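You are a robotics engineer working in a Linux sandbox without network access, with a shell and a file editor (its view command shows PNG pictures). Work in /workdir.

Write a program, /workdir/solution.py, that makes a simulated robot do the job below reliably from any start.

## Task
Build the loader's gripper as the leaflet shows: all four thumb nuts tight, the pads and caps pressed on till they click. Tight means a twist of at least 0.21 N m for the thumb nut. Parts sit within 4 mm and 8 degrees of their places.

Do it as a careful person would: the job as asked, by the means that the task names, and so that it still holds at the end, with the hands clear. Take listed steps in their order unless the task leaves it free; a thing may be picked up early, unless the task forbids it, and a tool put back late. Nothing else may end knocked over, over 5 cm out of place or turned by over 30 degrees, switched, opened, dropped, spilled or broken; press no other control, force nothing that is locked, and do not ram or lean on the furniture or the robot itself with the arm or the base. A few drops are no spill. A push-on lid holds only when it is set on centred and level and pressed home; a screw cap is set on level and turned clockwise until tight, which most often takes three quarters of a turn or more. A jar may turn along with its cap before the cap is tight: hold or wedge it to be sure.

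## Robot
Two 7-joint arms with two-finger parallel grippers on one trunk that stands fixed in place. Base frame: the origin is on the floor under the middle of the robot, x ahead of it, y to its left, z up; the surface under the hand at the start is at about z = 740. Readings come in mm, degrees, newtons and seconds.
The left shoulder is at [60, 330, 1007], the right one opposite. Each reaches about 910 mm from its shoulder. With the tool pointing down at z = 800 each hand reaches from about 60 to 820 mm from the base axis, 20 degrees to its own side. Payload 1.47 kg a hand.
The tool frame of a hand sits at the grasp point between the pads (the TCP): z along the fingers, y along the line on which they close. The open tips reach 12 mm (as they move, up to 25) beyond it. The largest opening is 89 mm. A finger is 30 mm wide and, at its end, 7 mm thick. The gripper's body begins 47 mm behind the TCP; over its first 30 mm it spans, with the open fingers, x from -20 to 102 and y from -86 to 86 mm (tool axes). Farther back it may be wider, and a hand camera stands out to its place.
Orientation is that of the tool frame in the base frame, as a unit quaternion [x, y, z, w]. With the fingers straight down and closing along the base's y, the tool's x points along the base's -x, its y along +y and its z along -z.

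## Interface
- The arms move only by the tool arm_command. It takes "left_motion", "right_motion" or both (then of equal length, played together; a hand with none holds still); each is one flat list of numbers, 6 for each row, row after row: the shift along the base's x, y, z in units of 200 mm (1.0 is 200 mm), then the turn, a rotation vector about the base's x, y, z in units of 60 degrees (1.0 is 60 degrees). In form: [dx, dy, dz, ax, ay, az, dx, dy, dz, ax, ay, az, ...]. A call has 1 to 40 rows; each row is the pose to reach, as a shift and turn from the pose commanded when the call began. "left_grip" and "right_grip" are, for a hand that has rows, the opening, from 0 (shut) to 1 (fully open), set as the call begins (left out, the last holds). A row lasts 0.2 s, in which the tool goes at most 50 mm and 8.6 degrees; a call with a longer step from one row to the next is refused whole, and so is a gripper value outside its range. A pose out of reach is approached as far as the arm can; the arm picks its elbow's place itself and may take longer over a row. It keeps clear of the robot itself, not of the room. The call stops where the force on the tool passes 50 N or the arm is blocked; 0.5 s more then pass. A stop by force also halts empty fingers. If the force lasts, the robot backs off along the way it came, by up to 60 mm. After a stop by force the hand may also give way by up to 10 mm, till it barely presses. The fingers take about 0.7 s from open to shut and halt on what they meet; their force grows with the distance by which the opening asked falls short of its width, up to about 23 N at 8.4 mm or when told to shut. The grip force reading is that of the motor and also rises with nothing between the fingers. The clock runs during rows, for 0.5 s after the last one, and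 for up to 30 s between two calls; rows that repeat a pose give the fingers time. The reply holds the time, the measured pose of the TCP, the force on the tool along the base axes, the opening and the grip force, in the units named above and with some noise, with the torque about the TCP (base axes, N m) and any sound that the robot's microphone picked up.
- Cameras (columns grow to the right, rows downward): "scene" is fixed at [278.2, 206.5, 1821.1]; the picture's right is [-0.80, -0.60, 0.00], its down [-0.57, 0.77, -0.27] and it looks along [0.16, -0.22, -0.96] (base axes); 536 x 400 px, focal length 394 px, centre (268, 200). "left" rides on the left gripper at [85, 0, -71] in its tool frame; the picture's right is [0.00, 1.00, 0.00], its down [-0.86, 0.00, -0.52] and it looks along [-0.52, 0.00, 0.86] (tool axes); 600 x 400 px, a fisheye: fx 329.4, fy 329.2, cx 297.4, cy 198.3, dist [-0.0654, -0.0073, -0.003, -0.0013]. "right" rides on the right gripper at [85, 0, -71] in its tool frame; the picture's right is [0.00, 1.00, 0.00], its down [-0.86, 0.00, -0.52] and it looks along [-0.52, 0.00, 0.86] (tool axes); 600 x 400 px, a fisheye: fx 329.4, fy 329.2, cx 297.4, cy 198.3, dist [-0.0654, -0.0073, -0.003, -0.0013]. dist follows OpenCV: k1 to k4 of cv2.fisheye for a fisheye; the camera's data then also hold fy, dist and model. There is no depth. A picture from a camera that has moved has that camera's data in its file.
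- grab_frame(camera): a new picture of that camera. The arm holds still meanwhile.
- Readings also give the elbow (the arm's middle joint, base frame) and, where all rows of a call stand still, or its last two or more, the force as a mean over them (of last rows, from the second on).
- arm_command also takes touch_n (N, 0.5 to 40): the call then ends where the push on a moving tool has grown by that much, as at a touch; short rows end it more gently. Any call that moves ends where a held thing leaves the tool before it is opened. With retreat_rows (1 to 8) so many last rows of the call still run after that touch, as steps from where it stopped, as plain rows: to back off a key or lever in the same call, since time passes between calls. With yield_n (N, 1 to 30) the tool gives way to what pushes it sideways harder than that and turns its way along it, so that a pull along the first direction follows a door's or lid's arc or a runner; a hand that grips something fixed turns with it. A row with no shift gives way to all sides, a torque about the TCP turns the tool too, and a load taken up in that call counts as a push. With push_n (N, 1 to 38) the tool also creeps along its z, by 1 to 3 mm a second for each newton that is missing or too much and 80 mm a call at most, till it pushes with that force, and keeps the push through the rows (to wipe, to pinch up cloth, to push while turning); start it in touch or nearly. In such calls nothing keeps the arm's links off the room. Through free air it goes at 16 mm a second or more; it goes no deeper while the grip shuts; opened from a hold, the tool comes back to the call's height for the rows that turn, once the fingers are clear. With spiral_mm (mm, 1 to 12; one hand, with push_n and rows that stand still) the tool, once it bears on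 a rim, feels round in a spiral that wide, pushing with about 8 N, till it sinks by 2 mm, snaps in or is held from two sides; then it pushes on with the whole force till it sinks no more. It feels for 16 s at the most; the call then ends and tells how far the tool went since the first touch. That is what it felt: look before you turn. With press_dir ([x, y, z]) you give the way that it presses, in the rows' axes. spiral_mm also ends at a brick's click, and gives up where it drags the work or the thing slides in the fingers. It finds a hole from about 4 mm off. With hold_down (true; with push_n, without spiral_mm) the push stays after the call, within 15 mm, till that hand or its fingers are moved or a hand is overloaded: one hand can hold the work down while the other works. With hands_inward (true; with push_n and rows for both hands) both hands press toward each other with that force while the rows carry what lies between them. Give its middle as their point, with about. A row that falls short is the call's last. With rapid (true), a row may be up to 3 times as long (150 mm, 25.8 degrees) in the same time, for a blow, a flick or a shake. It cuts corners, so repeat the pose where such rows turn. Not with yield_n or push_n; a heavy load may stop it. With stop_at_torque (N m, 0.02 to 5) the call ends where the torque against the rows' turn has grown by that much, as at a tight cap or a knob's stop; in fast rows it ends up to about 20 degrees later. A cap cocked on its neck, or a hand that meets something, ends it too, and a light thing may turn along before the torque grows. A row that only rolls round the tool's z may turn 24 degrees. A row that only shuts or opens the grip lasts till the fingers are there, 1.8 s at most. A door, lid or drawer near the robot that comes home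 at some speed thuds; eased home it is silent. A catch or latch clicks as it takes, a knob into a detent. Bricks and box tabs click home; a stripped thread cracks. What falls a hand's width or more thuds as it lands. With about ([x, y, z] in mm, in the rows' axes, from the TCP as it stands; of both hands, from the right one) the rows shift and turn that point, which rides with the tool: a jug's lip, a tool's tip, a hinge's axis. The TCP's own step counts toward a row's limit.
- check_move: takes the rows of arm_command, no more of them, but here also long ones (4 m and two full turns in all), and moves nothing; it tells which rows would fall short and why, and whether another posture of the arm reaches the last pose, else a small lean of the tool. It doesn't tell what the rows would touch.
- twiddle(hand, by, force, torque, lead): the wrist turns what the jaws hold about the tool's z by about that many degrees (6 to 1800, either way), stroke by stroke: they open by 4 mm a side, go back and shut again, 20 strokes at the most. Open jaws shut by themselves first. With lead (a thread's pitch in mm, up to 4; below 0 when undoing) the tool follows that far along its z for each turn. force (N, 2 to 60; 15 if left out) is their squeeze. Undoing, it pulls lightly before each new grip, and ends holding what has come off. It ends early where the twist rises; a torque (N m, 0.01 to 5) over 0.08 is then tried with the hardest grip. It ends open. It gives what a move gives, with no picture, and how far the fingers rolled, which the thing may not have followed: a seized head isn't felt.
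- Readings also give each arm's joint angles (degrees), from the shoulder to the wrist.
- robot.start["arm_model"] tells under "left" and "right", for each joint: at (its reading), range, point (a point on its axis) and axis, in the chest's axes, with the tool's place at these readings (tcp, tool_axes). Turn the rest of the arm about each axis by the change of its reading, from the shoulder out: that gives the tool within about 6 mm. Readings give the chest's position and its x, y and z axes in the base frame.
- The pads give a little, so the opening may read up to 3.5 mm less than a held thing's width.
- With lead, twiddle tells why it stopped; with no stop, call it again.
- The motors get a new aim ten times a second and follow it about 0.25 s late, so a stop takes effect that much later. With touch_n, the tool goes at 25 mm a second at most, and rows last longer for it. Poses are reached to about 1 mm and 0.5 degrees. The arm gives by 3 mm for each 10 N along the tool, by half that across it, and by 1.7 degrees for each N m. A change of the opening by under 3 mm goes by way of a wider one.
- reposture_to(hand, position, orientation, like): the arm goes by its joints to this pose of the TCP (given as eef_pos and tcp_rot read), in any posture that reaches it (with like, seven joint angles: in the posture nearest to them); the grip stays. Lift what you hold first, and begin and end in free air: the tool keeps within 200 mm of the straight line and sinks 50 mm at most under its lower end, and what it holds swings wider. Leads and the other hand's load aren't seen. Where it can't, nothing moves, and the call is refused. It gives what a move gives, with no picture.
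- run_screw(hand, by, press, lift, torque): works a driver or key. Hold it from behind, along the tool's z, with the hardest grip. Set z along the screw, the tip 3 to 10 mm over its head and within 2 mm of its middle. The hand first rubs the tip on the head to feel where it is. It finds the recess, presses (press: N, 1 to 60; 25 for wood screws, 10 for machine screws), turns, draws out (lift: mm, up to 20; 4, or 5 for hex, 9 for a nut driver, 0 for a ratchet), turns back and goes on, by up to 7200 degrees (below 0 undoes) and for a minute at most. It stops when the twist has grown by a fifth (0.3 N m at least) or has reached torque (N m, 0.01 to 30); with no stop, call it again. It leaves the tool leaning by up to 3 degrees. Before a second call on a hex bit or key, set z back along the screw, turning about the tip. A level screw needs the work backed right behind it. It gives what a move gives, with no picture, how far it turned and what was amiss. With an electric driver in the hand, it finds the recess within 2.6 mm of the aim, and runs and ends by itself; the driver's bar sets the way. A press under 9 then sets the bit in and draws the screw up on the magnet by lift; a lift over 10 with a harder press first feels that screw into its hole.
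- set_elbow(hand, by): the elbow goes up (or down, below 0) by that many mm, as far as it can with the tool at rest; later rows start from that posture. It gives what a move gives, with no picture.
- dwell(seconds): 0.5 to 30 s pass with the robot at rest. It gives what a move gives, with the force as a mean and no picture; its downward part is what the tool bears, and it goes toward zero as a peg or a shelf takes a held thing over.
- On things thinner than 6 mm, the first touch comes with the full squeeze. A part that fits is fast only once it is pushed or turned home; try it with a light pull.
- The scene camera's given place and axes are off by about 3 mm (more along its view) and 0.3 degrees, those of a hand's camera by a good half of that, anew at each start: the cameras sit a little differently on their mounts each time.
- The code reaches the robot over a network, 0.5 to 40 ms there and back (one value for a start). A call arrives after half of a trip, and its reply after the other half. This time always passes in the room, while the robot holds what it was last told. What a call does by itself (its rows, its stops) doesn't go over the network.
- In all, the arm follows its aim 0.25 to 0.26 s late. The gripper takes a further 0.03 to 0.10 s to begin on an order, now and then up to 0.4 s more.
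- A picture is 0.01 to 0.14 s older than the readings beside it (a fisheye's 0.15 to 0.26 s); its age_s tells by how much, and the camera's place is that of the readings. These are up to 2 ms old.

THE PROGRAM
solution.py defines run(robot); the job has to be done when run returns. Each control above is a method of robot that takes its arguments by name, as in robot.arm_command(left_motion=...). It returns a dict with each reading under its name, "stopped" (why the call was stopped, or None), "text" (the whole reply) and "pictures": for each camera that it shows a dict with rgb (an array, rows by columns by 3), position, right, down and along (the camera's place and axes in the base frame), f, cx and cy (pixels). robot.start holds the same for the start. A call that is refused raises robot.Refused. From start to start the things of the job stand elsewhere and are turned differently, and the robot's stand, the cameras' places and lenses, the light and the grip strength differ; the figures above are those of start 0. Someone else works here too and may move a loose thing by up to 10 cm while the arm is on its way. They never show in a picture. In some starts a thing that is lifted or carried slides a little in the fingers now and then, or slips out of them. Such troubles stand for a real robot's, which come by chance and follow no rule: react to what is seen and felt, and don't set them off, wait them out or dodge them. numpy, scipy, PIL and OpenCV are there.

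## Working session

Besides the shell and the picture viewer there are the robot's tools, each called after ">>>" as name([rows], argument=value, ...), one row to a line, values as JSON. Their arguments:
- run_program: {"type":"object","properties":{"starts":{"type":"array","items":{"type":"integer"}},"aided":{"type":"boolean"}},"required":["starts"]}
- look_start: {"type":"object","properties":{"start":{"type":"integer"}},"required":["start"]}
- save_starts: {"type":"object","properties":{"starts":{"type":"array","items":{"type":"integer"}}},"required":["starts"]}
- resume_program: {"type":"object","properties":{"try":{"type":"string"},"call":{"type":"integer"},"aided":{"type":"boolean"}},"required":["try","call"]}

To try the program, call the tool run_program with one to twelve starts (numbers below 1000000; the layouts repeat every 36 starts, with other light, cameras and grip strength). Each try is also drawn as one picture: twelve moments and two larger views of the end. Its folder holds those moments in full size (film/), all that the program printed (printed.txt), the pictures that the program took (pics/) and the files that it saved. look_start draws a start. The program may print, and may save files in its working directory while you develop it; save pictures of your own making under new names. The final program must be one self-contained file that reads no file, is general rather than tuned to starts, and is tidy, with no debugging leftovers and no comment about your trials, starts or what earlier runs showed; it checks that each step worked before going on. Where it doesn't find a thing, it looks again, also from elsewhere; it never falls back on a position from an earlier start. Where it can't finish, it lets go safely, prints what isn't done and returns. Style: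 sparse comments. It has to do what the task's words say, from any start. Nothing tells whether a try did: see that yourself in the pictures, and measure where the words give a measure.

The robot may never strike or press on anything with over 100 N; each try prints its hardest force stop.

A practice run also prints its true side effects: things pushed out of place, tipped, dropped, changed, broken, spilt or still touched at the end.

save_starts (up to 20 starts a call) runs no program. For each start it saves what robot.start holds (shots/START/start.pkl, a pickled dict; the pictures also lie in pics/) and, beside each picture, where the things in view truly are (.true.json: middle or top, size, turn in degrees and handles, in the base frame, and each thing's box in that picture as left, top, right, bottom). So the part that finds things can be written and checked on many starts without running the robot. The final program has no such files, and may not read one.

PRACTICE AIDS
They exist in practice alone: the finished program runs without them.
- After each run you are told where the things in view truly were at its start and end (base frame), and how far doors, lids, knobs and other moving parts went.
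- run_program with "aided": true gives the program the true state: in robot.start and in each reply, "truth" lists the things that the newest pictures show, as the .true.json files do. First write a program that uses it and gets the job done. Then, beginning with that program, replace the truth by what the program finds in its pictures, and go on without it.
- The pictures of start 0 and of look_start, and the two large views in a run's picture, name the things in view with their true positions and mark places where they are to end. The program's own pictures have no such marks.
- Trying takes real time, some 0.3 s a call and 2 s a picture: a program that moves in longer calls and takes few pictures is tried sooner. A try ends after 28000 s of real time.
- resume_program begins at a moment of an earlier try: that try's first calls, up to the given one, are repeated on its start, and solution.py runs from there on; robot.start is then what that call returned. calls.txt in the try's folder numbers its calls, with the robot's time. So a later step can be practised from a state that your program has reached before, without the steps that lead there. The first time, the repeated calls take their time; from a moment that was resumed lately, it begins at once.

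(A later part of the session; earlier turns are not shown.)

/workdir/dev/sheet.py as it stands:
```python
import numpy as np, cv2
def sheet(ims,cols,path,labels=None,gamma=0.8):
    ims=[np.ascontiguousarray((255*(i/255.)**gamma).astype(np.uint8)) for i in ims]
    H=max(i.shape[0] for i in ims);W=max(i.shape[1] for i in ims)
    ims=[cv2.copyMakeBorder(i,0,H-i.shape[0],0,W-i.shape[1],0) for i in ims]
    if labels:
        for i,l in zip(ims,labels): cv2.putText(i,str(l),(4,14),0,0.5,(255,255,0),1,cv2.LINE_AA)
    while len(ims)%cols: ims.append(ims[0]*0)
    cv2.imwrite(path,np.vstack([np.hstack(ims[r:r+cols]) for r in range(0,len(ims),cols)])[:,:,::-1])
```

```bash
cd /workdir; cat src/j_grips.py src/k_lookout.py
```

```text
# ---------------------------------------------------------------- choosing grips and places

Grip = namedtuple("Grip", "cost hand tool opening hold width")
ATTITUDES = np.array([(DOWN @ turn([0, pitch, 0]) @ turn([roll, 0, 0]))[2]
                      for pitch in range(-30, 61, 5) for roll in range(-45, 46, 15)])


def gripping(x, y, yaw, pitch, tips, width):
    """The tool pose that pinches at (x, y) with the fingers' lowest corner at height `tips`."""
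    aside = np.clip(0.4 * pitch, -9, 9)
    z = tips + (15 - abs(aside)) * abs(np.sin(np.radians(pitch)))
    return aimed(x, y, z, yaw, pitch) @ pose([aside, 0, -tip_reach(width)])


@lru_cache(None)
def hand_corners(width):
    return corners_of(hand_solids(width) + hand_solids(width + 12) + [CAMERA_BODY])


def resting(part, hold, width):
    """The attitude in which a part held so is best set down: its cost, and up in the tool's frame and the fall that remains."""
    axis = hold[:3, 2] * (-1 if part.kit.reversible and hold[2, 2] > 0 else 1)
    ups = np.vstack([ATTITUDES, axis]) if axis[2] < -0.45 else ATTITUDES
    low = (apply(hold, corners_of(part.solids)) @ ups.T).min(0)
    fall = np.maximum(low - (hand_corners(round(width)) @ ups.T).min(0) + 1, 0)
    cosine = ups @ axis
    tilt = np.degrees(np.arccos(np.clip(np.abs(cosine) if part.kit.reversible else cosine, -1, 1)))
    cost = np.where(tilt <= part.kit.steady, 4 * tilt / part.kit.steady, 14 + np.abs(tilt - 90) / 8) + fall * np.maximum(1, fall / 5)
    best = cost.argmin()
    return cost[best], ups[best], low[best] - fall[best]


def pinches(part):
    """Where the jaws can lie on a part: the point between them and their axis, in its frame, and the width."""
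    body, up = part.solids[0], part.T[2, :3]
    height, z = body.z1 - body.z0, (body.z0 + body.z1) / 2
    if body.round_as:
        yaws = np.arange(0, 180, 15) if abs(up[2]) > 0.7 else heading(up) + np.array([90])
        ways = [((0, 0, z), turn([0, 0, yaw])[0] * [1, -1, 1], 2 * body.round_as[2]) for yaw in yaws]
        return ways + [((0, 0, z), UP, height)] * (len(part.solids) == 1)
    places = part.kit.grips[::2]
    return [((x, y, z), axis, width) for x, y, yaw in places for axis, width in ((turn([0, 0, yaw])[:, 1], part.kit.width), (UP, height))]


def awkward_grips(part):
    """Tilted grips on a part in any pose, as (cost of the grip itself, tool, hold, width), cheapest first."""
    body, found = part.solids[0], []
    grid = np.mgrid[-24:25, 0:1, -30:31].reshape(3, -1).T.astype(float)
    for point, axis, width in pinches(part):
        point, axis = apply(part.T, point), part.T[:3, :3] @ axis
        slope, level = np.degrees(np.arcsin(np.clip(axis[2], -1, 1))), unit(axis * [1, 1, 0])
        for roll in {0, -5, 5, -12, 12, round(np.clip(slope, -22, 22)), round(np.clip(slope, -40, 40))} - {-2, -1, 1, 2}:
            if abs(slope - roll) > 50 or abs(slope) > 80:
                continue
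            y = level * np.cos(np.radians(roll)) + UP * np.sin(np.radians(roll))
            z = unit(UP - y[2] * y)
            frame = pose(point, np.c_[np.cross(y, z), y, z])
            settled = inverse(frame) @ moved(part.T, np.r_[0, 0, 0, turning(axis, y)], point)
            side = np.array([0, width / 2 - (0.3 if body.round_as else 2.5), 0])
            patch = grid[np.maximum(*(body.distance(apply(inverse(settled), grid + s * side)) for s in SIDES)) < 0]
            if not len(patch):
                continue
            top = patch[np.abs(patch[:, 0]) <= np.abs(patch[:, 0]).min() + 4, 2].max()
            bottom = max(apply(settled, body.corners)[:, 2].min() + 1.8, top - 18)
            for slide, yaw, pitch, tips in product((0, -6, 6), (0, 180), (-30, -15, 0, 8, 15, 22, 30, 37, 45, 60),
                                                   np.linspace(min(bottom, top - 4), top - 4, 4)):
                back = inverse(gripping(slide, 0, yaw, pitch, tips, width))
                held = apply(back, patch)
                bite = np.minimum(tip_reach(width) - held[:, 2], 15 - np.abs(held[:, 0])).max()
                if bite > 3:
                    cost = resting(part, back @ settled, width)[0] + 20 / min(bite, 10) + abs(slide) / 8
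                    cost += abs(slope - roll) / 4 + abs(roll) / 10 + abs(pitch) / 12
                    found.append((cost, frame @ inverse(back), back @ settled, width))
    return sorted(found, key=lambda grip: grip[0])


class Planner(Mover):
    def __init__(self, robot):
        super().__init__(robot)
        self.failed = []

    def cost(self, hand, T, opening, things, lean=0.0):
        """How awkward it is to bring the open fingers down to this pose; inf if they can't get there."""
        if hand.slack(T) < 3 - 4.5 * lean or hand.side * T[1, 3] < -240 or apart(T[:3, 3], self.other(hand).home[:3, 3]) < 200:
            return np.inf
        M, X = hand.leaned(T, 3), hand_skin(round(opening))
        P = apply(M, X)
        if P[:, 2].min() < TABLE + 0.5 or gap(P, things, 2) < 0.4 or gap(P[X[:, 2] < -20], self.bench.upright(), 16) < 16:
            return np.inf
        room = min(gap(P + upward(M) * h, things, 8) for h in (7, 20, 35))
        q = self.posture(hand, M, 8) if room > 1.2 else None
        if q is None or self.posture(hand, hand.leaned(raised(T, 60)), 8) is None:
            return np.inf
        failures = sum(np.linalg.norm(F[:3, 3] - T[:3, 3]) < 10 and angle_between(F, T) < 25 for F in self.failed)
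        strain = max(0, abs(q[6]) - 120) / 60 + max(0, 30 - hand.slack(M)) / 15 + abs(q[2]) / 10
        return 24 / room - 3 + 4 * angle_between(M, T) + strain + 12 * failures

    def opened(self, hand, T, width, things):
        """The cost of coming down to this pose with the best opening for a thing that wide, and that opening."""
        openings = [min(width + 2 * spare, 88) for spare in (8, 5, 3)]
        return min((self.cost(hand, T, opening, things) + 16 / max(opening - width, 1), opening) for opening in openings)

    def grips(self, hand, part):
        """The ways in which this hand can take an upright part from straight above."""
        kit, things, found = part.kit, self.bench.things(part), []
        for x, y, yaw in kit.grips if tilt_of(part.T) < 1 else ():
            G = gripping(x, y, yaw, 0, kit.tips, kit.width)
            cost, opening = self.opened(hand, part.T @ G, kit.width, things)
            if cost < np.inf:
                cost += apart((x, y), kit.grips[0]) / 12 - hand.side * part.T[1, 3] / 300
                found.append(Grip(cost, hand, part.T @ G, opening, inverse(G), kit.width))
        return found

    def rescue(self, part):
        """The best grip of any kind that takes the part from where it lies to the table, or None."""
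        things, outline = self.bench.things(), apply(part.T, skin(part.solids, 2))
        best = Grip(np.inf, *[None] * 5)
        for cost, T, hold, width in awkward_grips(part):
            if cost + 1 > min(best.cost, 45):
                break
            P = apply(inverse(T), outline)
            between = P[(np.abs(P[:, 0]) < 17) & (P[:, 2] < tip_reach(width) + 2), 1]
            span = max(width, 2 * np.abs(between).max(initial=0))
            for hand in self.hands:
                more, opening = self.opened(hand, T, span, things)
                if cost + more < best.cost:
                    best = Grip(cost + more, hand, T, opening, hold, width)
        return best if best.hand else None

    def seating(self, hand, part, hold, seat):
        """The best of the part's equal poses in a seat, for a hand that holds it so: cost and pose."""
        things, opening = self.bench.things(part), part.kit.width + 8
        poses = [seat @ flat(0, 0, 0, yaw) for yaw in range(0, 360, part.kit.period or 15)]
        return min(((self.cost(hand, S @ inverse(hold), opening, things, 3), S) for S in poses), key=lambda c: c[0])

    def finishers(self, part, seat):
        """The hands and holds with which the part can be put into its seat, and their costs."""
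        kit, ways = part.kit, []
        for hand in self.hands:
            holds = [inverse(gripping(x, y, yaw, 0, kit.tips, kit.width)) for x, y, yaw in kit.grips]
            costs = [self.seating(hand, part, hold, seat)[0] for hold in (holds if kit.period else holds[:1])]
            ways += [(cost, hand, hold) for cost, hold in zip(np.resize(costs, len(holds)), holds) if cost < np.inf]
        return ways

    def clearing(self, hand, finishers):
        """Where and how this hand can set its load down, so that a finisher can take it from there."""
        part, bench = hand.load, self.bench
        things, (_, up, low) = bench.things(part), resting(part, hand.hold, hand.width)
        attitude = pose([0, 0, -low], turn(turning(DOWN @ up, UP)) @ DOWN) @ hand.hold
        attitude = shifted(attitude, -apply(attitude, middle(part.solids)) * [1, 1, 0])
        outline, upright = apply(attitude, skin(part.solids, 10)), tilt_of(attitude) < 2
        size, spots = np.hypot(*outline[:, :2].T).max(), []
        for X, Y in product(range(-440, 441, 40), range(-220, 141, 30)):
            p = apply(bench.base, [X, Y, 4])
            room = gap(np.array([p, p + 26 * UP]), things, size + (60 if upright else 120)) - size
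            reach = min(hand.slack(aimed(*p, 0)), max([h.slack(aimed(*p, 0)) for _, h, _ in finishers], default=99))
            if room > 15 - 0.7 * size and reach > 0 and bench.on_table(p, 40 if upright else 85):
                spots.append((apart(p, hand.aim[:3, 3]) / 150 + abs(X) / 300 - room / 10 - min(reach, 60) / 30, X, Y))
        best = np.inf, None
        for rank, (_, X, Y) in enumerate(sorted(spots)[:60]):
            for yaw in range(0, 360, 30):
                place = bench.base @ flat(X, Y, 0, yaw)
                P, S = apply(place, outline), place @ attitude
                if gap(P, things, 20) < 20 or not bench.on_table(P, 20).all():
                    continue
                T = S @ inverse(hand.hold)
                cost = self.cost(hand, T, hand.width + 12, things) + rank / 10 + angle_between(T, hand.aim) / 90
                if cost < best[0] and upright and finishers:
                    cost += 20 * all(self.cost(h, S @ inverse(hold), part.kit.width + 16, things) > 4 for _, h, hold in finishers)
                if cost < best[0]:
                    best = cost, S
            if best[0] < 3 + rank / 5:
                break
        if best[1] is None:
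            raise Trouble(f"there is no free place for the {part.kind}")
        return best[1]

    def ease(self, part, T):
        """How well a part at this pose lies for gripping."""
        P, yaw = apply(T, skin(part.solids)), heading(T[:, 0]) + part.kit.grips[0][2]
        room = gap(P + 3 * UP, self.bench.things(part), 40) + min(gap(P, self.bench.upright(), 110), 110)
        reach = max(hand.slack(aimed(*P.mean(0), yaw, pitch)) for hand in self.hands for pitch in (-35, 0, 35))
        return room + 2 * min(reach, 25)

    def strokes(self, part):
        """Pushes that would slide and swing the part over free table: gain, point of contact, direction, length, end pose."""
        things, X, ease = self.bench.things(part), skin(part.solids, 3), self.ease(part, part.T)
        P, centre = apply(part.T, X), middle(part.solids[:1])
        gyration = np.mean(np.sum((X - centre) ** 2, axis=1)) / 2
        for way, share in product(range(0, 360, 20), (0, -0.45, 0.45, -0.75, 0.75) if part.kit.period else (0,)):
            d, T = turn([0, 0, way])[:, 0], part.T
            aside = np.cross(P - apply(T, centre), d)[:, 2]
            line = P[np.abs(aside - share * np.abs(aside).max()) < 4]
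            if not len(line):
                continue
            contact = line[(line @ d).argmin()]
            for far in range(8, 121, 8):
                at = contact + d * (far - 8)
                lever = at - apply(T, centre)
                T = moved(T, np.r_[8 * d, 0, 0, np.degrees(8 * np.cross(lever, d)[2] / (gyration + lever @ lever)) * bool(share)], at)
                Q = apply(T, X[::3])
                if gap(Q + 2 * UP, things, 3) < 0.5 or not self.bench.on_table(Q, 20).all() or angle_between(T, part.T) > 60:
                    break
                if far % 24 == 0:
                    yield self.ease(part, T) - ease - far / 8, contact, d, far, T

    def shove(self, part):
        """A stroke of the shut fingers that takes the part to a better place: hand, first pose, shift, the part's end pose."""
        things, heights = self.bench.things(part), apply(part.T, corners_of(part.solids))[:, 2]
        for gain, contact, d, far, end in sorted(self.strokes(part), key=lambda stroke: -stroke[0])[:80]:
            for pitch, yaw, tips, back in product((0, 15, 30, 45), (90, 270, 0, 180),
                                                  np.arange(heights.min() + 2.5, heights.max() - 3, 5)[:3], (14, 21, 28)):
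                T, shift = gripping(*(contact - d * back)[:2], heading(d) + yaw, pitch, tips, 0), d * (far + 5)
                for hand in self.hands:
                    if self.cost(hand, T, 0, things + [part.thing()]) < 12 and all(
                            self.cost(hand, shifted(T, shift * s), 0, things) < 12 for s in np.linspace(1, 0, far // 12, False)):
                        note('shove', gain, heading(d), far, pitch, yaw, tips, back, heading(end[:, 0]) - heading(part.T[:, 0]))  #DEV
                        return hand, T, shift, end
        raise Trouble(f"the {part.kind} can't be reached where it lies")


# ---------------------------------------------------------------- looking about

LOOKOUTS = [(s * X, Y, yaw) for X, Y, yaw in ((330, 0, 90), (150, -150, 150), (350, 120, 30), (380, -120, 0), (120, 60, 200))
            for s in SIDES]


class Lookout(Planner):
    def survey(self):
        pictures = self.robot.start["pictures"]
        views = [hand.view_of(pictures[hand.name]) for hand in self.hands]
        scene = View(pictures["scene"], np.zeros(6))
        scene.table = table_colour(scene)
        self.bench = bench = Bench(views + [scene])
        note('base', bench.base[:3, 3], heading(bench.base[:, 0]))  #DEV
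        for hand in sorted(self.hands, key=lambda h: h.side * h.aim[1, 3]):
            bench.pictures = self.round_fixture(hand)
            views += bench.pictures
        bench.base, fixes = calibrate(views, bench.base)
        note('base', bench.base[:3, 3], heading(bench.base[:, 0]))  #DEV
        for hand in self.hands:
            hand.fix = fixes[hand.name]
        bench.find_leaflet(views + [scene])
        for i, view in enumerate(views):
            bench.study(view, bench.base[:3, 3], 600 if i < 2 else 320, 2.0)
        for kind in bench.missing():
            self.hunt(kind)

    def busy(self):
        return min(self.hands, key=lambda hand: hand.parked)

    def hand_for(self, p):
        return max(self.hands, key=lambda hand: min(hand.slack(aimed(*p, 0)), 60) + hand.side * p[1] / 5 - 15 * hand.parked)

    def pictures_from(self, hand, poses):
        self.spread(hand, 89)
        poses = sorted((T for T in poses if T is not None), key=lambda T: self.posture(hand, hand.leaned(T))[6])
        views = []
        for T in poses[::-1] if hand.angles()[6] > 0 else poses:
            self.travel(hand, T)
            views.append(hand.look())
        return views

    def round_fixture(self, hand):
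        self.spread(hand, 89)
        p = apply(self.bench.base, [-5, 0, 165])
        return self.pictures_from(hand, [self.viewpoint(hand, p, yaw, 10, 55) for yaw in (45, 135, 225, 315)])

    def tour(self, hand):
        """Four pictures of the fixture, by which the levers and the parts around it are brought up to date."""
        views = self.round_fixture(hand)
        self.bench.refit_levers(views)
        for view in views:
            self.bench.study(view, self.bench.base[:3, 3], 320, 2.0)
        return views

    def around(self, p, height, yaws, pitch=0.0):
        hand = self.hand_for(p)
        self.spread(hand, 89)
        p = np.r_[p[:2], height]
        views = self.pictures_from(hand, [self.viewpoint(hand, p, yaw(hand), pitch) for yaw in yaws])
        for view in views:
            self.bench.study(view, p, 2 * (height - TABLE), 1.5 if height < 920 else 2.0)
        return views

    def hunt(self, kind):
        """Look for a missing part, first where it was last seen, then farther and farther from there."""
        bench = self.bench
        near = bench.base[:3, 3] if bench.last_seen is None else bench.last_seen
        places = [(apart(near, p), p, 980, [lambda hand, yaw=yaw: -hand.side * yaw], 12)
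                  for X, Y, yaw in LOOKOUTS for p in [apply(bench.base, [X, Y, 0])]]
        places.append((0, near, 910, [lambda hand, yaw=yaw: yaw + heading(hand.outward(near)) for yaw in (110, 250)], 0))
        places.append((gap(np.r_[near[:2], TABLE][None], bench.built(), 500) - 60,))
        views, tried, toured = [], [], False
        for _, *place in sorted(places, key=lambda place: place[0]):
            if kind not in bench.missing():
                return
            note('hunt', kind, place[:1])  #DEV
            views += self.around(*place) if place else self.tour(next(h for h in self.hands if h.name == bench.pictures[0].name))
            toured |= not place
            clues = [Clue(view, bench, kind) for view in views] if kind in bench.missing() else []
            for spot in suspects(clues, kind)[:3]:
                fresh = all(apart(spot, p) > 25 for p in tried)
                if kind in bench.missing() and fresh and (toured or gap(spot[None], bench.built(), 100) >= 100):
                    tried.append(spot)
                    self.locate(kind, spot, clues)

    def locate(self, kind, spot, clues):
        """Take close pictures of a suspect place, and list the part if it lies there."""
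        bench, solids = self.bench, SHAPES[kind]
        note('suspect', spot)  #DEV
        height = spot[2] + 85 + 0.25 * np.ptp(corners_of(solids), axis=0).max()
        views = self.around(spot, height, [lambda hand, yaw=yaw: yaw + heading(hand.outward(spot)) for yaw in (60, 180, 300)])
        T = pose_of(clues + [Clue(view, bench, kind) for view in views], bench, kind, spot) if kind in bench.missing() else None
        if T is None:
            return
        if tilt_of(T) < 4:
            T = moved(T, np.r_[0, 0, 0, turning(T[:3, 2], UP)], apply(T, middle(solids)))
            T = raised(T, (TABLE - T[2, 3]) * (abs(TABLE - T[2, 3]) < 2.5))
        bench.loose.append(Part(kind, T, 150))
        for view in views: show(view, [(solids, T)], 'stray')  #DEV
```

```bash
cd /workdir; cat src/l_job.py
```

```text
# ---------------------------------------------------------------- handling one part

PITCH, TWIST = 1.25, 0.3
# tops: heights of the pins that it goes over; proud: how far above its seat it stops before it is screwed or pressed on
Step = namedtuple("Step", "kind seat tops proud", defaults=[0.0])


class Handler(Lookout):
    def choose(self, parts, seat):
        """One of these parts, a grip, and None if that takes it to its seat, else the holds that would."""
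        finishers, options = self.finishers(parts[0], seat), []
        for part, hand in product(parts, self.hands):
            for grip in self.grips(hand, part):
                cost = min((c for c, h, hold in finishers if h is hand and np.allclose(hold, grip.hold, atol=0.1)), default=np.inf)
                options.append((grip.cost + min(cost, 30) + 0.5 * hand.parked, part, grip, None if cost < 30 else finishers))
        if min((option[0] for option in options), default=np.inf) > 40:
            options += [(grip.cost + 30, part, grip, finishers) for part in parts for grip in [self.rescue(part)] if grip]
        return min(options, key=lambda option: option[0], default=(0, parts[0], None, None))[1:]

    def close_on(self, hand, T, opening, width, slack):
        """Bring the fingers down beside a thing and shut them."""
        hand.unhindered(hand.line(hand.leaned(shifted(T, 42 * upward(T)), 1)))
        if hand.line(hand.leaned(T, 1), step=5, touch_n=4)["stopped"]:
            hand.by(45 * upward(T))
            raise Trouble("the fingers met something on their way down")
        hand.grip(0)
        if not max(width - 4 - slack, 3) < hand.opening() < width + 0.5 + slack:
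            hand.grip(opening)
            hand.by(45 * upward(T))
            raise Trouble("the fingers missed")

    def pick(self, part, grip):
        hand, bench = grip.hand, self.bench
        G = inverse(part.T) @ grip.tool
        plain = np.allclose(G @ grip.hold, np.eye(4), atol=0.1) and tilt_of(part.T) < 1
        self.failed.append(grip.tool)
        self.spread(hand, grip.opening)
        self.travel(hand, shifted(grip.tool, 58 * upward(grip.tool)))
        before = part.T  #DEV
        view = hand.look()
        shown = bench.study(view, part.centre(), 190, 1.2)
        show(view, [part.thing()] + bench.things(part), 'pre')  #DEV
        note('pre', part.kind, part.T[:3, 3], part.T[:3, 3] - before[:3, 3], heading(part.T[:, 0]))  #DEV
        if part not in shown and (part.seen_from > 200 or bench.in_sight(view, part) > 0.7):
            bench.lose(part)
            raise Trouble(f"the {part.kind} isn't where it was")
        if bench.turned_over(view, part):
            part.T = flipped(part.solids, part.T)
            raise Trouble(f"the {part.kind} stands on its head")
        T = part.T @ G
        if self.cost(hand, T, grip.opening, bench.things(part), 1.0) == np.inf:
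            raise Trouble(f"the {part.kind} needs another grip")
        self.close_on(hand, T, grip.opening, grip.width, 1 if plain else 10)
        hand.load, hand.hold, hand.width, part.doubt = part, grip.hold, hand.opening(), 0 if plain else 12
        self.failed.pop()
        bench.lose(part)
        if plain:
            view = hand.look()
            part.T, support, _ = fit([view], part.solids, part.T, part.play(1.5, 2), bench.things())
            hand.hold = inverse(view.tool) @ part.T
            show(view, [part.thing()], 'grip')  #DEV
            note('hold', hand.hold[:3, 3], grip.hold[:3, 3], turn_vector(hand.hold[:3, :3] @ G[:3, :3]), support)  #DEV

    def foot(self, hand):
        return (hand.tool() @ hand.hold)[2, 3]

    def holding_at(self, hand, S):
        """The tool pose that has the load at S, or leaning about its foot if the arm's reach demands it."""
        return hand.leaned(S @ inverse(hand.hold), 2, S[:3, 3])

    def sink(self, hand, S, marks, by, touch):
        """Lower the load toward S, and `by` beyond, till it bears; slowly near the marked heights."""
        z, way = (hand.aim @ hand.hold)[2, 3], []
        while z > S[2, 3] - by + 0.01:
            z -= min(z - S[2, 3] + by, np.clip(min(abs(z - mark) for mark in marks) - 2.5, 1, 3))
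            way.append(self.holding_at(hand, raised(S, z - S[2, 3])))
        for done in range(0, len(way), 40):
            if hand.rows([offset(hand.aim, T) for T in way[done:done + 40]], touch_n=touch)["stopped"]:
                return

    def check_slide(self, hand):
        """See whether the load has slid down between the fingers, and allow for it."""
        part, view = hand.load, hand.look()
        T = view.tool @ hand.hold
        hit = max((fit([view], part.solids, raised(T, -h), (0.15, 0.15, 1.5, 0, 0, 0), self.bench.built()) for h in (0, 2.5, 5, 7.5)), key=merit)
        note('slide', hit.T[:3, 3] - T[:3, 3], hit.support)  #DEV
        show(view, [(part.solids, hit.T)] + self.bench.built(), 'hand')  #DEV
        if hit.support > 0.45 and T[2, 3] - hit.T[2, 3] > 0.8:
            hand.hold = inverse(view.tool) @ raised(T, hit.T[2, 3] - T[2, 3])

    def insert(self, hand, step, S):
        """Slide the held part down its pins."""
        tops, z = [TABLE + top for top in step.tops], S[2, 3] + step.proud
        hand.snapped, last = False, np.inf
        for _ in range(7):
            self.sink(hand, S, tops + [z], 6 - step.proud, 8)
            note('SEAT', step.kind, self.foot(hand) - S[2, 3])  #DEV
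            if self.foot(hand) > z + 1.2 and last == np.inf:
                self.check_slide(hand)
            now = self.foot(hand)
            if now < z + 1.2:
                hand.load.T = S
                return
            if now > last - 1:
                if step.kind == "jaw pad":
                    break
                hand.rows(np.zeros((3, 6)), push_n=12, spiral_mm=3)
                S = shifted(S, ((hand.tool() @ hand.hold)[:3, 3] - S[:3, 3]) * [1, 1, 0] * (self.foot(hand) < now - 1))
            last = now
        raise Trouble(f"the {step.kind} doesn't go onto its pins")

    def let_go(self, hand, spare=4):
        part, hand.load = hand.load, None
        if hand.opening() < hand.width + spare:
            hand.grip(hand.width + 2 * spare)
        hand.line(hand.leaned(shifted(hand.aim, 40 * upward(hand.aim))), step=15)
        return part

    def set_down(self, hand, finishers=()):
        part, S = hand.load, self.clearing(hand, finishers)
        note('clearing', S[:3, 3], tilt_of(S), 'tool', 180 - tilt_of(S @ inverse(hand.hold)))  #DEV
        self.travel(hand, raised(S, 15 + part.doubt) @ inverse(hand.hold))
        self.sink(hand, S, [S[2, 3]], 5 + part.doubt, 2.5)
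        note('SET', self.foot(hand) - S[2, 3])  #DEV
        self.let_go(hand, 6)
        part.T, part.seen_from = flat(*S[:2, 3], TABLE, heading(S[:, 0])), np.inf
        self.bench.last_seen = apply(S, middle(part.solids))
        if not part.doubt:
            self.bench.loose.append(part)

    def push_clear(self, part):
        """Slide a part that can't be gripped to a better place."""
        hand, T, shift, end = self.shove(part)
        self.spread(hand, 0)
        self.travel(hand, raised(T, 50))
        before = part.T
        self.bench.study(hand.look(), part.centre(), 190, 1.2)
        if part not in self.bench.loose or not same_place(part.kind, before, part.T, 3):
            return
        self.failed.append(T)
        if not hand.line(T, step=5, touch_n=4)["stopped"]:
            hand.by(shift, step=5, touch_n=10)
            hand.by(-4 * unit(shift))
            part.T = end
        self.bench.lose(part)
        hand.line(hand.leaned(raised(hand.aim, 50)))

    def tighten(self, hand, step):
        part, hand.load = hand.load, None
        for _ in range(4):
            reply = hand.call("twiddle", None, hand=hand.name, by=1000, lead=PITCH, torque=TWIST)
            if reply["stopped"]:
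                break
        hand.load = part
        if "twist" not in (reply["stopped"] or ""):
            self.let_go(hand)
            raise Trouble("the thumb nut didn't come tight")

    def press(self, hand, step):
        S = hand.load.T
        for force in (12, 18, 25, 32):
            if not hand.snapped:
                hand.by(-UP * (self.foot(hand) - S[2, 3] + 0.3 * force - 1), step=0.7, touch_n=force)
                note('PRESS', self.foot(hand) - S[2, 3], hand.snapped)  #DEV
        hand.line(self.holding_at(hand, S), step=1)
        if not hand.snapped:
            if not hand.by(7 * UP, step=1, touch_n=4)["stopped"]:
                raise Trouble(f"the {step.kind} didn't click")
            hand.line(self.holding_at(hand, S), step=1)


# ---------------------------------------------------------------- the job

LEVER_YAW = 4.95


class Job(Handler):
    def steps(self):
        def at(x, y, z, yaw=0.0):
            return lambda: self.bench.base @ flat(x, y, z, yaw)

        def on(kind, side, x, y, z):
            post = apply(self.bench.base, [0, side * POST_Y, 0])
            return lambda: min((p.T for p in self.bench.fitted if p.kind == kind), key=lambda T: apart(T[:3, 3], post)) @ flat(x, y, z)

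        def link(side):
            a, b = on("air cylinder", side, 67, side * 13, 22)()[:3, 3], on("finger lever", side, -32, 0, 12)()[:3, 3]
            note('pins', apart(a, b))  #DEV
            return flat(*(a + b) / 2, heading(b - a))

        return [
            Step("slide rail", at(DOWEL_X, 0, PLATE, 90), [DOWEL_TOP]),
            Step("air cylinder", at(STUD_X, 0, PLATE), [STUD_TOP]),
            *(Step("thumb nut", at(STUD_X, s * STUD_Y, 44), [STUD_TOP], 7.8) for s in SIDES),
            *(Step("flanged bush", at(0, s * POST_Y, PLATE), [POST_TOP]) for s in SIDES),
            *(Step("finger lever", at(0, s * POST_Y, 42, -s * LEVER_YAW), [POST_TOP, 54]) for s in SIDES),
            *(Step("toggle link", lambda s=s: link(s), [71.4, 69.5]) for s in SIDES),
            *(Step("spacer sleeve", at(0, s * POST_Y, 54), [POST_TOP]) for s in SIDES),
            Step("cover plate", at(-14, 0, 72), [POST_TOP]),
            *(Step("thumb nut", at(0, s * POST_Y, 82), [POST_TOP], 8.8) for s in SIDES),
            *(Step("port cap", on("air cylinder", s, s * 22, 0, 32), [73.2], 5) for s in SIDES),
            *(Step("jaw pad", on("finger lever", s, 150, 0, 12), [65.5], 5) for s in SIDES),
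        ]

    def askew(self, lever):
        T = inverse(self.bench.base) @ lever.T
        return -np.sign(T[1, 3]) * LEVER_YAW - heading(T[:, 0])

    def straighten(self, limit):
        """Swing the levers back to their places, if they are more than `limit` degrees off."""
        for lever in 2 * self.bench.levers():
            angle = self.askew(lever)
            if abs(angle) < limit:
                continue
            note('straighten', angle)  #DEV
            things, options = self.bench.built(lever), []
            things = [(solids, T) for solids, T in things if solids is not SHAPES["jaw pad"]] + [p.thing() for p in self.bench.loose]
            for hand, x, yaw in product(self.hands, (110, 95, 60, 40), (0, 180)):
                T = lever.T @ gripping(x, 0, yaw, 0, 3, 22)
                cost, opening = self.opened(hand, T, 23, things)
                cost += self.cost(hand, moved(T, [0, 0, 0, 0, 0, angle], lever.T[:3, 3]), 30, things) + 2 * hand.parked - x / 20
                options.append((cost, hand, T, opening))
            cost, hand, T, opening = min(options, key=lambda option: option[0])
            if cost == np.inf:
                continue
            self.spread(hand, opening)
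            self.travel(hand, raised(T, 50))
            self.close_on(hand, T, opening, 22, 3)
            turns = np.linspace(0, angle, int(abs(angle)) + 3)[1:][:40]
            hand.rows([offset(hand.aim, moved(T, [0, 0, 0, 0, 0, a], lever.T[:3, 3])) for a in turns], touch_n=8)
            hand.grip(30)
            hand.by(45 * UP, step=15)
            lever.T = lever.T @ flat(0, 0, 0, angle)
            self.tour(hand)

    def attempt(self, step, trusting):
        """One go at a step; False if the part isn't seen in its seat after it."""
        bench, seat = self.bench, step.seat()
        parts = [p for p in bench.loose if p.kind == step.kind]
        if not parts:
            raise Trouble(f"no {step.kind} is to be found")
        on_pin = [p for p in parts if any(same_place(p.kind, p.T, raised(seat, h), 2) for h in np.linspace(0, step.proud, 4))]
        if on_pin and not step.proud:
            part, hand, trusting = on_pin[0], self.busy(), True
            bench.lose(part)
        else:
            for part in on_pin:
                part.T = raised(seat, part.T[2, 3] - seat[2, 3])
            in_the_way = [p for p in parts if p.clearance(bench.built()) < 3]
            part, grip, finishers = self.choose(on_pin or in_the_way or parts, seat)
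            if grip is None:
                self.push_clear(part)
                return False
            hand = grip.hand
            note('choose', part.kind, part.T[:3, 3], hand.name, finishers is None, grip.cost, grip.opening, 'tilt', 180 - tilt_of(grip.tool))  #DEV
            self.pick(part, grip)
            if finishers is not None:
                self.set_down(hand, finishers)
                return False
            if not on_pin:
                seat = self.seating(hand, part, hand.hold, seat)[1]
                self.travel(hand, self.holding_at(hand, raised(seat, TABLE + step.tops[0] + 14 - seat[2, 3])))
            self.insert(hand, step, seat)
            if step.proud:
                (self.tighten if step.kind == "thumb nut" else self.press)(hand, step)
            self.let_go(hand)
        bench.fitted.append(part)
        views = self.tour(hand)
        show(views[1], [part.thing()] + bench.built(part), 'done')  #DEV
        if not bench.seated(views, part) and not trusting:
            bench.lose(part)
            raise Unseen(f"the {part.kind} isn't seen in its seat")
        bench.pictures = views
        return True

    def mount(self, step):
        self.failed, trouble, trusting = [], None, False
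        for _ in range(14):
            try:
                for hand in self.hands:
                    if hand.load:
                        self.set_down(hand)
                self.hunt(step.kind)
                if step.kind in ("toggle link", "jaw pad"):
                    if trouble:
                        self.tour(self.busy())
                    self.straighten(1.5)
                if self.attempt(step, trusting):
                    return
            except Trouble as error:
                trouble, trusting = error, trusting or isinstance(error, Unseen)
                note('TROUBLE', trouble)  #DEV
                if isinstance(error, Dropped):
                    hand = self.busy()
                    self.bench.last_seen = hand.aim[:3, 3]
                    hand.line(hand.leaned(raised(hand.aim, 50)))
        raise Trouble(f"the {step.kind} can't be fitted: {trouble}")

    def withdraw(self):
        for hand in sorted(self.hands, key=lambda h: h.parked):
            try:
                if hand.load:
                    self.set_down(hand)
                if not hand.parked:
                    self.park(hand)
            except Trouble as trouble:
                print(f"The {hand.name} hand stays where it is: {trouble}.")

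    def build(self):
        steps = self.steps()
        try:
            for step in steps[len(self.bench.fitted):]:
                checkpoint(self, step.kind)  #DEV
                self.mount(step)
            checkpoint(self, 'end')  #DEV
            self.straighten(0.9)
        except Trouble as trouble:
            print(f"Stopped: {trouble}.")
        left = [step.kind for step in steps[len(self.bench.fitted):]]
        if left:
            print("Not fitted:", ", ".join(left))
        elif any(abs(self.askew(lever)) > 1.5 for lever in self.bench.levers()):
            print("All parts are fitted, but a finger lever stands askew.")
        else:
            print("The gripper is built.")
        self.withdraw()


def run(robot):
    job = Job(robot)
    try:
        job.survey()
    except Trouble as trouble:
        print(f"Nothing is fitted: {trouble}.")
    else:
        job.build()
```

```bash
cd /workdir; cat dev/build.sh dev/fn.sh dev/digest.sh dev/resume.sh dev/devlog.py dev/inject.py dev/edit.py; ls runs | tail -40; ls runs/018_start4 runs/018_start4/* | head -60
```

```text
#!/bin/bash
# build.sh final | dev [extra.py]
cd /workdir
if [ "$1" = final ]; then cat src/*.py | grep -v '#DEV' > solution.py; else cat src/*.py dev/devlog.py $2 > solution.py; fi
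python3 -c "import ast;ast.parse(open('solution.py').read())" && wc -l solution.py
show () 
{ 
    f=runs/018_start$1/log.txt;
    n=$(grep -n "$2" $f | sed -n "${3}p" | cut -d: -f1);
    echo "--- $1 $3";
    sed -n "$((n-$4)),$((n+${5:-0}))p" $f | sed "s/'\(left\|right\)_motion'/m/; s/; the commanded pose.*//" | cut -c1-200
}
#!/bin/bash
for d in /workdir/runs/$1*; do echo "--- ${d##*/} $(grep -h '^END' $d/log.txt)"; python3 - $d/log.txt <<'PY'
import sys,re
out=[]
for l in open(sys.argv[1]):
    w=l.split()
    if not w: continue
    if w[0]=='==': step=' '.join(w[1:4]); continue
    if w[0]=='INJECT': out.append(f'\n  [{step}] INJ '+re.sub(r'\.\d+','',l[7:].strip()))
    elif w[0]=='TROUBLE': out.append('!'+l[8:48].strip().replace('the ',''))
    elif w[0]=='hunt': out.append('h')
    elif w[0]=='suspect': out.append('s')
    elif w[0]=='pose': m=re.search(r'\[(.*?)\] (\S+) (\S+) (\d+)',l); out.append('pose(%s t%.0f %s)'%(re.sub(r'\.\d+|,','',m[1]),float(m[2]),m[3]))
    elif w[0] in('shove','straighten','REFUSED','gone'): out.append(w[0]+(w[1] if w[0]=='straighten' else ''))
    elif w[0]=='clearing' : out.append('set'+str(round(float(w[4]))))
    elif w[0]=='slide': out.append('slide'+w[3])
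print(' '.join(out))
PY
done
#!/bin/bash
# resume.sh run call extra.py : extra.py defines go(job)
cd /workdir
d=$(ls -d runs/$1*); f=$d/state/$(printf %04d $2).pkl
{ cat $3; echo; echo "import base64"; echo "STATE = pickle.loads(base64.b64decode('$(base64 -w0 $f)'))"; echo "def run(robot):"; echo "    go(restore(robot, STATE))"; } > /tmp/extra.py
dev/build.sh dev /tmp/extra.py; echo $d


import pickle, os
LOG = open('log.txt', 'w')
VIEWS = []
T0 = time.time()
NCALL = [0]
def note(*a):
    print(*[np.round(x, 2).tolist() if isinstance(x, np.ndarray) else (round(x, 2) if isinstance(x, float) else x) for x in a], file=LOG, flush=True)
def log_call(hand, control, arguments, reply):
    NCALL[0] += 1
    h = hand.name
    a = {k: (np.round(np.array(v[-6:]) * [200, 200, 200, 60, 60, 60], 1).tolist(), len(v) // 6) if k.endswith('motion') else (round(v, 2) if isinstance(v, float) else v) for k, v in arguments.items() if k not in ('like', 'orientation', 'position', 'hand')}
    extra = {k: v for k, v in reply.items() if not (k.startswith(('left_', 'right_', 'chest')) or k in ('t', 'text', 'pictures', 'stopped', 'truth') or 'joints allow' in k or k.startswith('stopped'))}
    note(f'  #{NCALL[0]} t={reply.get("t")}', h[0], control[:4], a, '->', reply.get(h + '_eef_pos'), 'F', reply.get(h + '_contact_force'), 'M', reply.get(h + '_torque'), 'w', reply.get(h + '_gripper_width'), 'j3/7', [reply[h + '_joint angles'][i] for i in (2, 6)] if h + '_joint angles' in reply else '', (reply.get('stopped') or '').replace('the force on the tool changed by as much as was asked', 'TOUCH')[:200], extra or '')
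def log_view(view, reply):
    NCALL[0] += 1
    view.n = NCALL[0]
    note(f'  #{NCALL[0]} look', view.name, view.tool[:3, 3])
    VIEWS.append(dict(n=view.n, name=view.name, tool=view.tool, truth=reply.get('truth')))
    pickle.dump(VIEWS, open('views.pkl', 'wb'))
def show(view, things, tag):
    s = 2
    im = cv2.resize((255 * (view.rgb / 255.) ** .8).astype(np.uint8), None, fx=s, fy=s, interpolation=cv2.INTER_CUBIC)
    for k, (solids, T) in enumerate(things):
        P, t = view.edges(solids, T, [x for j, x in enumerate(things) if j != k])
        for p in (view.project(apply(T, P)) + .5) * s - .5: cv2.circle(im, (int(p[0] * 16), int(p[1] * 16)), 9, (0, 255, 0) if k == 0 else (255, 0, 255), -1, cv2.LINE_AA, 4)
    cv2.imwrite(f'dbg_{getattr(view, "n", 0):03d}_{tag.replace(" ", "_")}.jpg', im[:, :, ::-1])

def _part(p):
    return {k: v for k, v in vars(p).items() if k not in ('solids', 'kit')}
def _view(v):
    d = {k: x for k, x in vars(v).items() if k not in ('rgb', 'tone', 'covers')}
    d['jpg'] = cv2.imencode('.png', v.rgb)[1].tobytes()
    return d
def checkpoint(job, tag):
    b = job.bench
    state = dict(base=b.base, leaflet=b.leaflet, loose=[_part(p) for p in b.loose], fitted=[_part(p) for p in b.fitted],
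        pictures=[_view(v) for v in b.pictures], last_seen=b.last_seen,
        hands=[{k: (_part(v) if isinstance(v, Part) else v) for k, v in vars(h).items() if k not in ('robot', 'readings')} for h in job.hands],
        readings={k: v for k, v in job.readings.items() if k not in ('pictures', 'truth')}, n=NCALL[0], tag=tag)
    os.makedirs('state', exist_ok=True)
    pickle.dump(state, open(f'state/{NCALL[0]:04d}.pkl', 'wb'))
    note('==', NCALL[0], tag, 'real', time.time() - T0, 'cpu', time.process_time())
def restore(robot, state):
    def part(d):
        p = Part(d['kind'], d['T']); vars(p).update(d); return p
    def view(d):
        v = View.__new__(View); vars(v).update(d)
        v.rgb = cv2.imdecode(np.frombuffer(d['jpg'], np.uint8), 1)
        v.tone = cv2.GaussianBlur(np.sqrt(v.rgb.astype(np.float32) + 8), (0, 0), 0.7)
        v.covers = [(hand_solids(88.5), v.tool)]
        return v
    job = Job.__new__(Job); job.robot, job.readings, job.failed = robot, dict(state['readings']), []
    job.bench = b = Bench.__new__(Bench); b.base, b.leaflet = state['base'], state['leaflet']
    b.loose, b.fitted = [part(d) for d in state['loose']], [part(d) for d in state['fitted']]
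    b.pictures, b.last_seen = [view(d) for d in state['pictures']], state['last_seen']
    job.hands = []
    for d in state['hands']:
        h = Hand.__new__(Hand); vars(h).update(d); h.robot, h.readings = robot, job.readings
        if h.load: h.load = part(h.load)
        job.hands.append(h)
    NCALL[0] = state['n']
    return job
_run = run
def run(robot):
    try:
        _run(robot)
    except Exception:
        import traceback
        note(traceback.format_exc())
        raise
    finally:
        note('END real', time.time() - T0, 'cpu', time.process_time())


DROPS = 2
_glide, _run2 = Hand.glide, run
PLAN = dict(n=0)
def glide(hand, way):
    if hand.load:
        PLAN['n'] += 1
        if PLAN['n'] in PLAN['at'] and len(way) > 3:
            cut = int(PLAN['rng'].uniform(0, 1) * (len(way) - 1)) + 1
            if cut > 1: _glide(hand, way[:cut])
            d = unit(way[min(cut + 2, len(way) - 1)][:3, 3] - hand.aim[:3, 3]) * 20
            note('INJECT', hand.load.kind, (hand.aim @ hand.hold)[:3, 3])
            hand.rows([np.r_[d, 0, 0, 0], np.r_[d, 0, 0, 0]], hand.width + 10)
            hand.grip(0)
    _glide(hand, way)
Hand.glide = glide
def run(robot):
    PLAN['rng'] = np.random.default_rng(int(abs(robot.start['left_eef_pos'][0] * robot.start['right_eef_pos'][1])) + SEED)
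    PLAN['at'] = set(PLAN['rng'].choice(np.arange(1, 22), DROPS, replace=False).tolist())
    note('PLAN', PLAN['at'])
    _run2(robot)
SEED = 0
def edit(f,*pairs):
    s=open('/workdir/src/'+f).read()
    for a,b in zip(pairs[::2],pairs[1::2]):
        assert s.count(a)==1,(f,a,s.count(a))
        s=s.replace(a,b)
    open('/workdir/src/'+f,'w').write(s)
007_start0
008_start0
009_start0
010_start0
011_start0
012_start0
013_start2
013_start4
013_start5
013_start6
014_start0
014_start1
014_start10
014_start11
014_start12
014_start13
014_start2
014_start3
014_start5
014_start7
014_start8
014_start9
015_start8
016_start14
016_start2
016_start8
017_start14
018_start1
018_start10
018_start11
018_start13
018_start14
018_start18
018_start19
018_start3
018_start4
018_start5
018_start6
018_start9
019_start10
runs/018_start4/calls.txt
runs/018_start4/dbg_022_pre.jpg
runs/018_start4/dbg_026_grip.jpg
runs/018_start4/dbg_038_done.jpg
runs/018_start4/dbg_045_pre.jpg
runs/018_start4/dbg_049_grip.jpg
runs/018_start4/dbg_061_done.jpg
runs/018_start4/dbg_069_pre.jpg
runs/018_start4/dbg_073_grip.jpg
runs/018_start4/dbg_087_done.jpg
runs/018_start4/dbg_094_pre.jpg
runs/018_start4/dbg_098_grip.jpg
runs/018_start4/dbg_111_done.jpg
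runs/018_start4/dbg_119_pre.jpg
runs/018_start4/dbg_123_grip.jpg
runs/018_start4/dbg_134_done.jpg
runs/018_start4/dbg_141_pre.jpg
runs/018_start4/dbg_145_grip.jpg
runs/018_start4/dbg_156_done.jpg
runs/018_start4/dbg_163_pre.jpg
runs/018_start4/dbg_167_grip.jpg
runs/018_start4/dbg_185_pre.jpg
runs/018_start4/dbg_189_grip.jpg
runs/018_start4/dbg_193_hand.jpg
runs/018_start4/dbg_201_done.jpg
runs/018_start4/dbg_208_pre.jpg
runs/018_start4/dbg_227_pre.jpg
runs/018_start4/dbg_231_grip.jpg
runs/018_start4/dbg_241_done.jpg
runs/018_start4/dbg_248_pre.jpg
runs/018_start4/dbg_252_grip.jpg
runs/018_start4/dbg_263_done.jpg
runs/018_start4/dbg_271_pre.jpg
runs/018_start4/dbg_275_grip.jpg
runs/018_start4/dbg_286_done.jpg
runs/018_start4/dbg_294_pre.jpg
runs/018_start4/dbg_298_grip.jpg
runs/018_start4/dbg_309_done.jpg
runs/018_start4/dbg_316_pre.jpg
runs/018_start4/dbg_320_grip.jpg
runs/018_start4/dbg_332_done.jpg
runs/018_start4/dbg_339_pre.jpg
runs/018_start4/dbg_343_grip.jpg
runs/018_start4/dbg_354_done.jpg
runs/018_start4/dbg_361_pre.jpg
runs/018_start4/dbg_365_grip.jpg
runs/018_start4/dbg_378_done.jpg
runs/018_start4/dbg_386_pre.jpg
runs/018_start4/dbg_390_grip.jpg
runs/018_start4/dbg_402_done.jpg
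runs/018_start4/dbg_410_pre.jpg
runs/018_start4/dbg_414_grip.jpg
runs/018_start4/dbg_429_done.jpg
runs/018_start4/dbg_436_pre.jpg
runs/018_start4/dbg_440_grip.jpg
runs/018_start4/dbg_454_done.jpg
runs/018_start4/dbg_462_pre.jpg
runs/018_start4/dbg_466_grip.jpg
runs/018_start4/dbg_478_done.jpg
runs/018_start4/dbg_485_pre.jpg
```

```bash
cd /workdir; cat dev/dry.py; cat dev/common.py
```

```text
# kinematic dry run of the whole job without pictures: dry.py START...
from common import *
import common, time as tm, traceback
G=vars(common)
class Rob:
    class Refused(Exception): pass
    def __init__(s,d): s.start=d; s.calls=0; s.rows=0
    def set(s,h,q,w=None):
        T=h.forward(q)[0]; n=h.name
        r={'stopped':None,n+'_eef_pos':T[:3,3].tolist(),n+'_tcp_rot':Rotation.from_matrix(T[:3,:3]).as_quat().tolist(),n+'_joint angles':list(q)}
        if w is not None: r[n+'_gripper_width']=w
        s.calls+=1
        return r
    def reposture_to(s,hand,position,orientation,like): return s.set(s.job.hands[hand=='right'],np.array(like))
    def twiddle(s,hand,**k):
        h=s.job.hands[hand=='right']; r=s.set(h,h.angles(),36); r['stopped']='twist'; return r
    def arm_command(s,**k):
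        n='left' if 'left_motion' in k else 'right'; h=s.job.hands[n=='right']
        rows=np.reshape(k[n+'_motion'],(-1,6))*[200,200,200,60,60,60]; q=h.angles(); T0=h.tool(); prev=T0
        assert len(rows)<=40
        for row in rows:
            T=moved(T0,row,T0[:3,3]); d=offset(prev,T); prev=T; s.rows+=1
            assert np.linalg.norm(d[:3])<=50 and np.linalg.norm(d[3:])<=8.6,('long row',d)
            q2=h.refine(T,q)
            if q2 is None or (q2<h.limits[:,0]).any() or (q2>h.limits[:,1]).any(): OUT.append(f'SHORT {n[0]} {T[:3,3].round()} slack {h.slack(T):.0f} {None if q2 is None else q2.round()}')
            if q2 is not None: q=q2
            if s.job.elbow_room(h,q)<-3: OUT.append(f'ELBOW {s.job.elbow_room(h,q):.0f}')
        w=None
        if n+'_grip' in k: w=max(k[n+'_grip']*89,s.want)
        return s.set(h,q,w)
class Dry(Job):
    def close_on(s,hand,T,opening,width,slack):
        s.robot.want=width-2; super().close_on(hand,T,opening,width,slack); s.robot.want=0
    def sink(s,hand,S,marks,by,touch): hand.line(s.holding_at(hand,S))
    def press(s,*a): pass
    def hunt(s,kind):
        if kind in s.bench.missing() and s.lost is not None:
            p=s.lost; s.lost=None; s.bench.loose.append(p)
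    def push_clear(s,part):
        a=part.T; super().push_clear(part); s.lost=part; OUT.append(f'shove {part.kind} {a[:2,3].round()}->{part.T[:2,3].round()} {angle_between(a,part.T):.0f}deg')
    def set_down(s,hand,finishers=()):
        part=hand.load; a=part.T[:2,3].round(); t=180-tilt_of(hand.aim); super().set_down(hand,finishers); s.lost=part if part.doubt else None
        OUT.append(f'{part.kind}:{hand.name[0]}{t:.0f}deg {a}->{part.T[:2,3].round()}')
    def carry(s,hand,goal):
        r=super().carry(hand,goal)
        if not r: OUT.append(f'swing {hand.load.kind}')
        return r
class V:
    def __init__(s,h): s.tool=h.tool(); s.name=h.name
Hand.look=lambda h: V(h)
def fake():
    G['fit']=lambda views,solids,T,*a,**k: Fit(T,1.0,100)
    Bench.study=lambda b,*a: list(b.loose); Bench.turned_over=lambda *a: False; Bench.seated=lambda *a: True; Bench.refit_levers=lambda *a: None
def _note(*a):
    if a[0]=='TROUBLE': OUT.append('TROUBLE '+str(a[1]))
    if a[0]=='choose' and a[5]>8: OUT.append(f'{a[1]} cost {a[5]:.0f}')
G['note']=_note
OUT=[]
def setup(s):
    d=load(s); R=Rob(d); R.want=0; J=R.job=Dry(R); J.lost=None
    B=J.bench=Bench.__new__(Bench); B.base,B.leaflet,L=pickle.load(open(f'/tmp/bench{s}.pkl','rb')); B.loose=[]; B.fitted=[]; B.pictures=[]; B.last_seen=None
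    return J,B,R,L
fake()
if __name__=='__main__':
  for s in map(int,sys.argv[1:]):
    J,B,R,L=setup(s); OUT.clear(); t0=tm.process_time()
    try:
        for hand in sorted(J.hands,key=lambda h:h.side*h.aim[1,3]):
            v=J.round_fixture(hand)
            if len(v)<4: OUT.append(f'{hand.name} {len(v)} views')
        B.loose=[Part(*x) for x in L]
        if B.missing(): OUT.append(f'missing {B.missing()}')
        J.build()
    except Exception: OUT.append(traceback.format_exc()[-700:])
    seen=[]; [seen.append(o) for o in OUT if o not in seen]
    print(s,B.base[:2,3].round(),f'{tm.process_time()-t0:.0f}s calls {R.calls} rows {R.rows}',seen[:14],flush=True)
import pickle,sys,json,glob,os
for _f in sorted(glob.glob('/workdir/src/[a-z]_*.py')): exec(compile(open(_f).read(),_f,'exec'))
from sheet import sheet
def load(s): return pickle.load(open(f'/workdir/shots/{s}/start.pkl','rb'))
def loadpic(path):
    p=json.load(open(path[:-4]+'.json')); p['rgb']=cv2.imread(path)[:,:,::-1].copy(); return p
def truthpose(t):
    c=t['centre']; n=t['name']; T=flat(c[0],c[1],TABLE,t['yaw'])
    if n=='slide rail': T=T@flat(0,0,0,90)
    if n=='air cylinder': T=T@flat(-21,0)
    if n=='finger lever': T=T@flat(-59.5,0)
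    return T
def truths(s,cam=None):
    seen={}
    for f in glob.glob(f'/workdir/shots/{s}/pics/*{cam or ""}.true.json'):
        for t in json.load(open(f))['things']:
            if cam is None or 'box' in t: seen[(t['name'],tuple(t['centre']))]=t
    return list(seen.values())
def draw(v,things,s=2,box=None,col=(0,255,0)):
    im=cv2.resize(v.rgb,None,fx=s,fy=s,interpolation=cv2.INTER_CUBIC); A=[]
    for solids,T in things:
        P,t=v.edges(solids,T); uv=v.project(apply(T,P)); A.append(uv)
        for p in (uv+0.5)*s-0.5: cv2.circle(im,(int(p[0]*16),int(p[1]*16)),10,col,-1,cv2.LINE_AA,4)
    if box:
        uv=np.vstack(A); a=np.maximum(((uv.min(0)-box)*s).astype(int),0); b=((uv.max(0)+box)*s).astype(int); im=im[a[1]:b[1],a[0]:b[0]]
    return im

QUIET=[True]
def note(*a):
    if not QUIET[0]: print(*[np.round(x,2).tolist() if isinstance(x,np.ndarray) else (round(x,2) if isinstance(x,float) else x) for x in a])
def show(*a): pass
def checkpoint(*a): pass
def log_call(*a): pass
def log_view(*a): pass
def views_of(d):
    out=[]
    for c in ('left','right','scene'):
        v=View(d['pictures'][c],np.zeros(6)); v.name=c; v.table=table_colour(v)
        if c!='scene': v.covers=[(hand_solids(88.5),v.given@inverse(CAMERA))]
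        out.append(v)
    return out
import re,ast
def run_views(run):
    """call number -> View, plus the log lines"""
    d=sorted(glob.glob(f'/workdir/runs/{run}*'))[0]; lines=open(d+'/log.txt').read().split('\n')
    pics=[f for f in sorted(glob.glob(d+'/pics/*.png'),key=lambda f:int(os.path.basename(f).split('_')[0])) if not os.path.basename(f).startswith('000')]
    fix={}; out={}; w={'l':88.5,'r':88.5}; k=0
    for l in lines:
        if l.startswith('calibrated'):
            x=np.array(ast.literal_eval(l[l.index('['):l.index(']')+1])); fix={'left':x[3:9],'right':x[9:15]}
    for l in lines:
        m=re.match(r'\s+#(\d+) t=\S+ (\w) .* w ([\d.]+) ',l)
        if m: w[m[2]]=float(m[3])
        m=re.match(r'\s+#(\d+) look (\w+)',l)
        if m:
            out[int(m[1])]=(pics[k],m[2],w[m[2][0]]); k+=1
    class Lazy(dict):
        def __missing__(s,n):
            f,name,op=out[n]; v=View(loadpic(f),fix.get(name,np.zeros(6))); v.name=name; v.n=n; v.tool=v.given@inverse(CAMERA); v.covers=[(hand_solids(op),v.tool)]
            v.table=table_colour(View(loadpic(d+f'/pics/000_{name}.png'),np.zeros(6))); s[n]=v; return v
    V=Lazy(); V.all=sorted(out); V.dir=d
    return V,lines
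```

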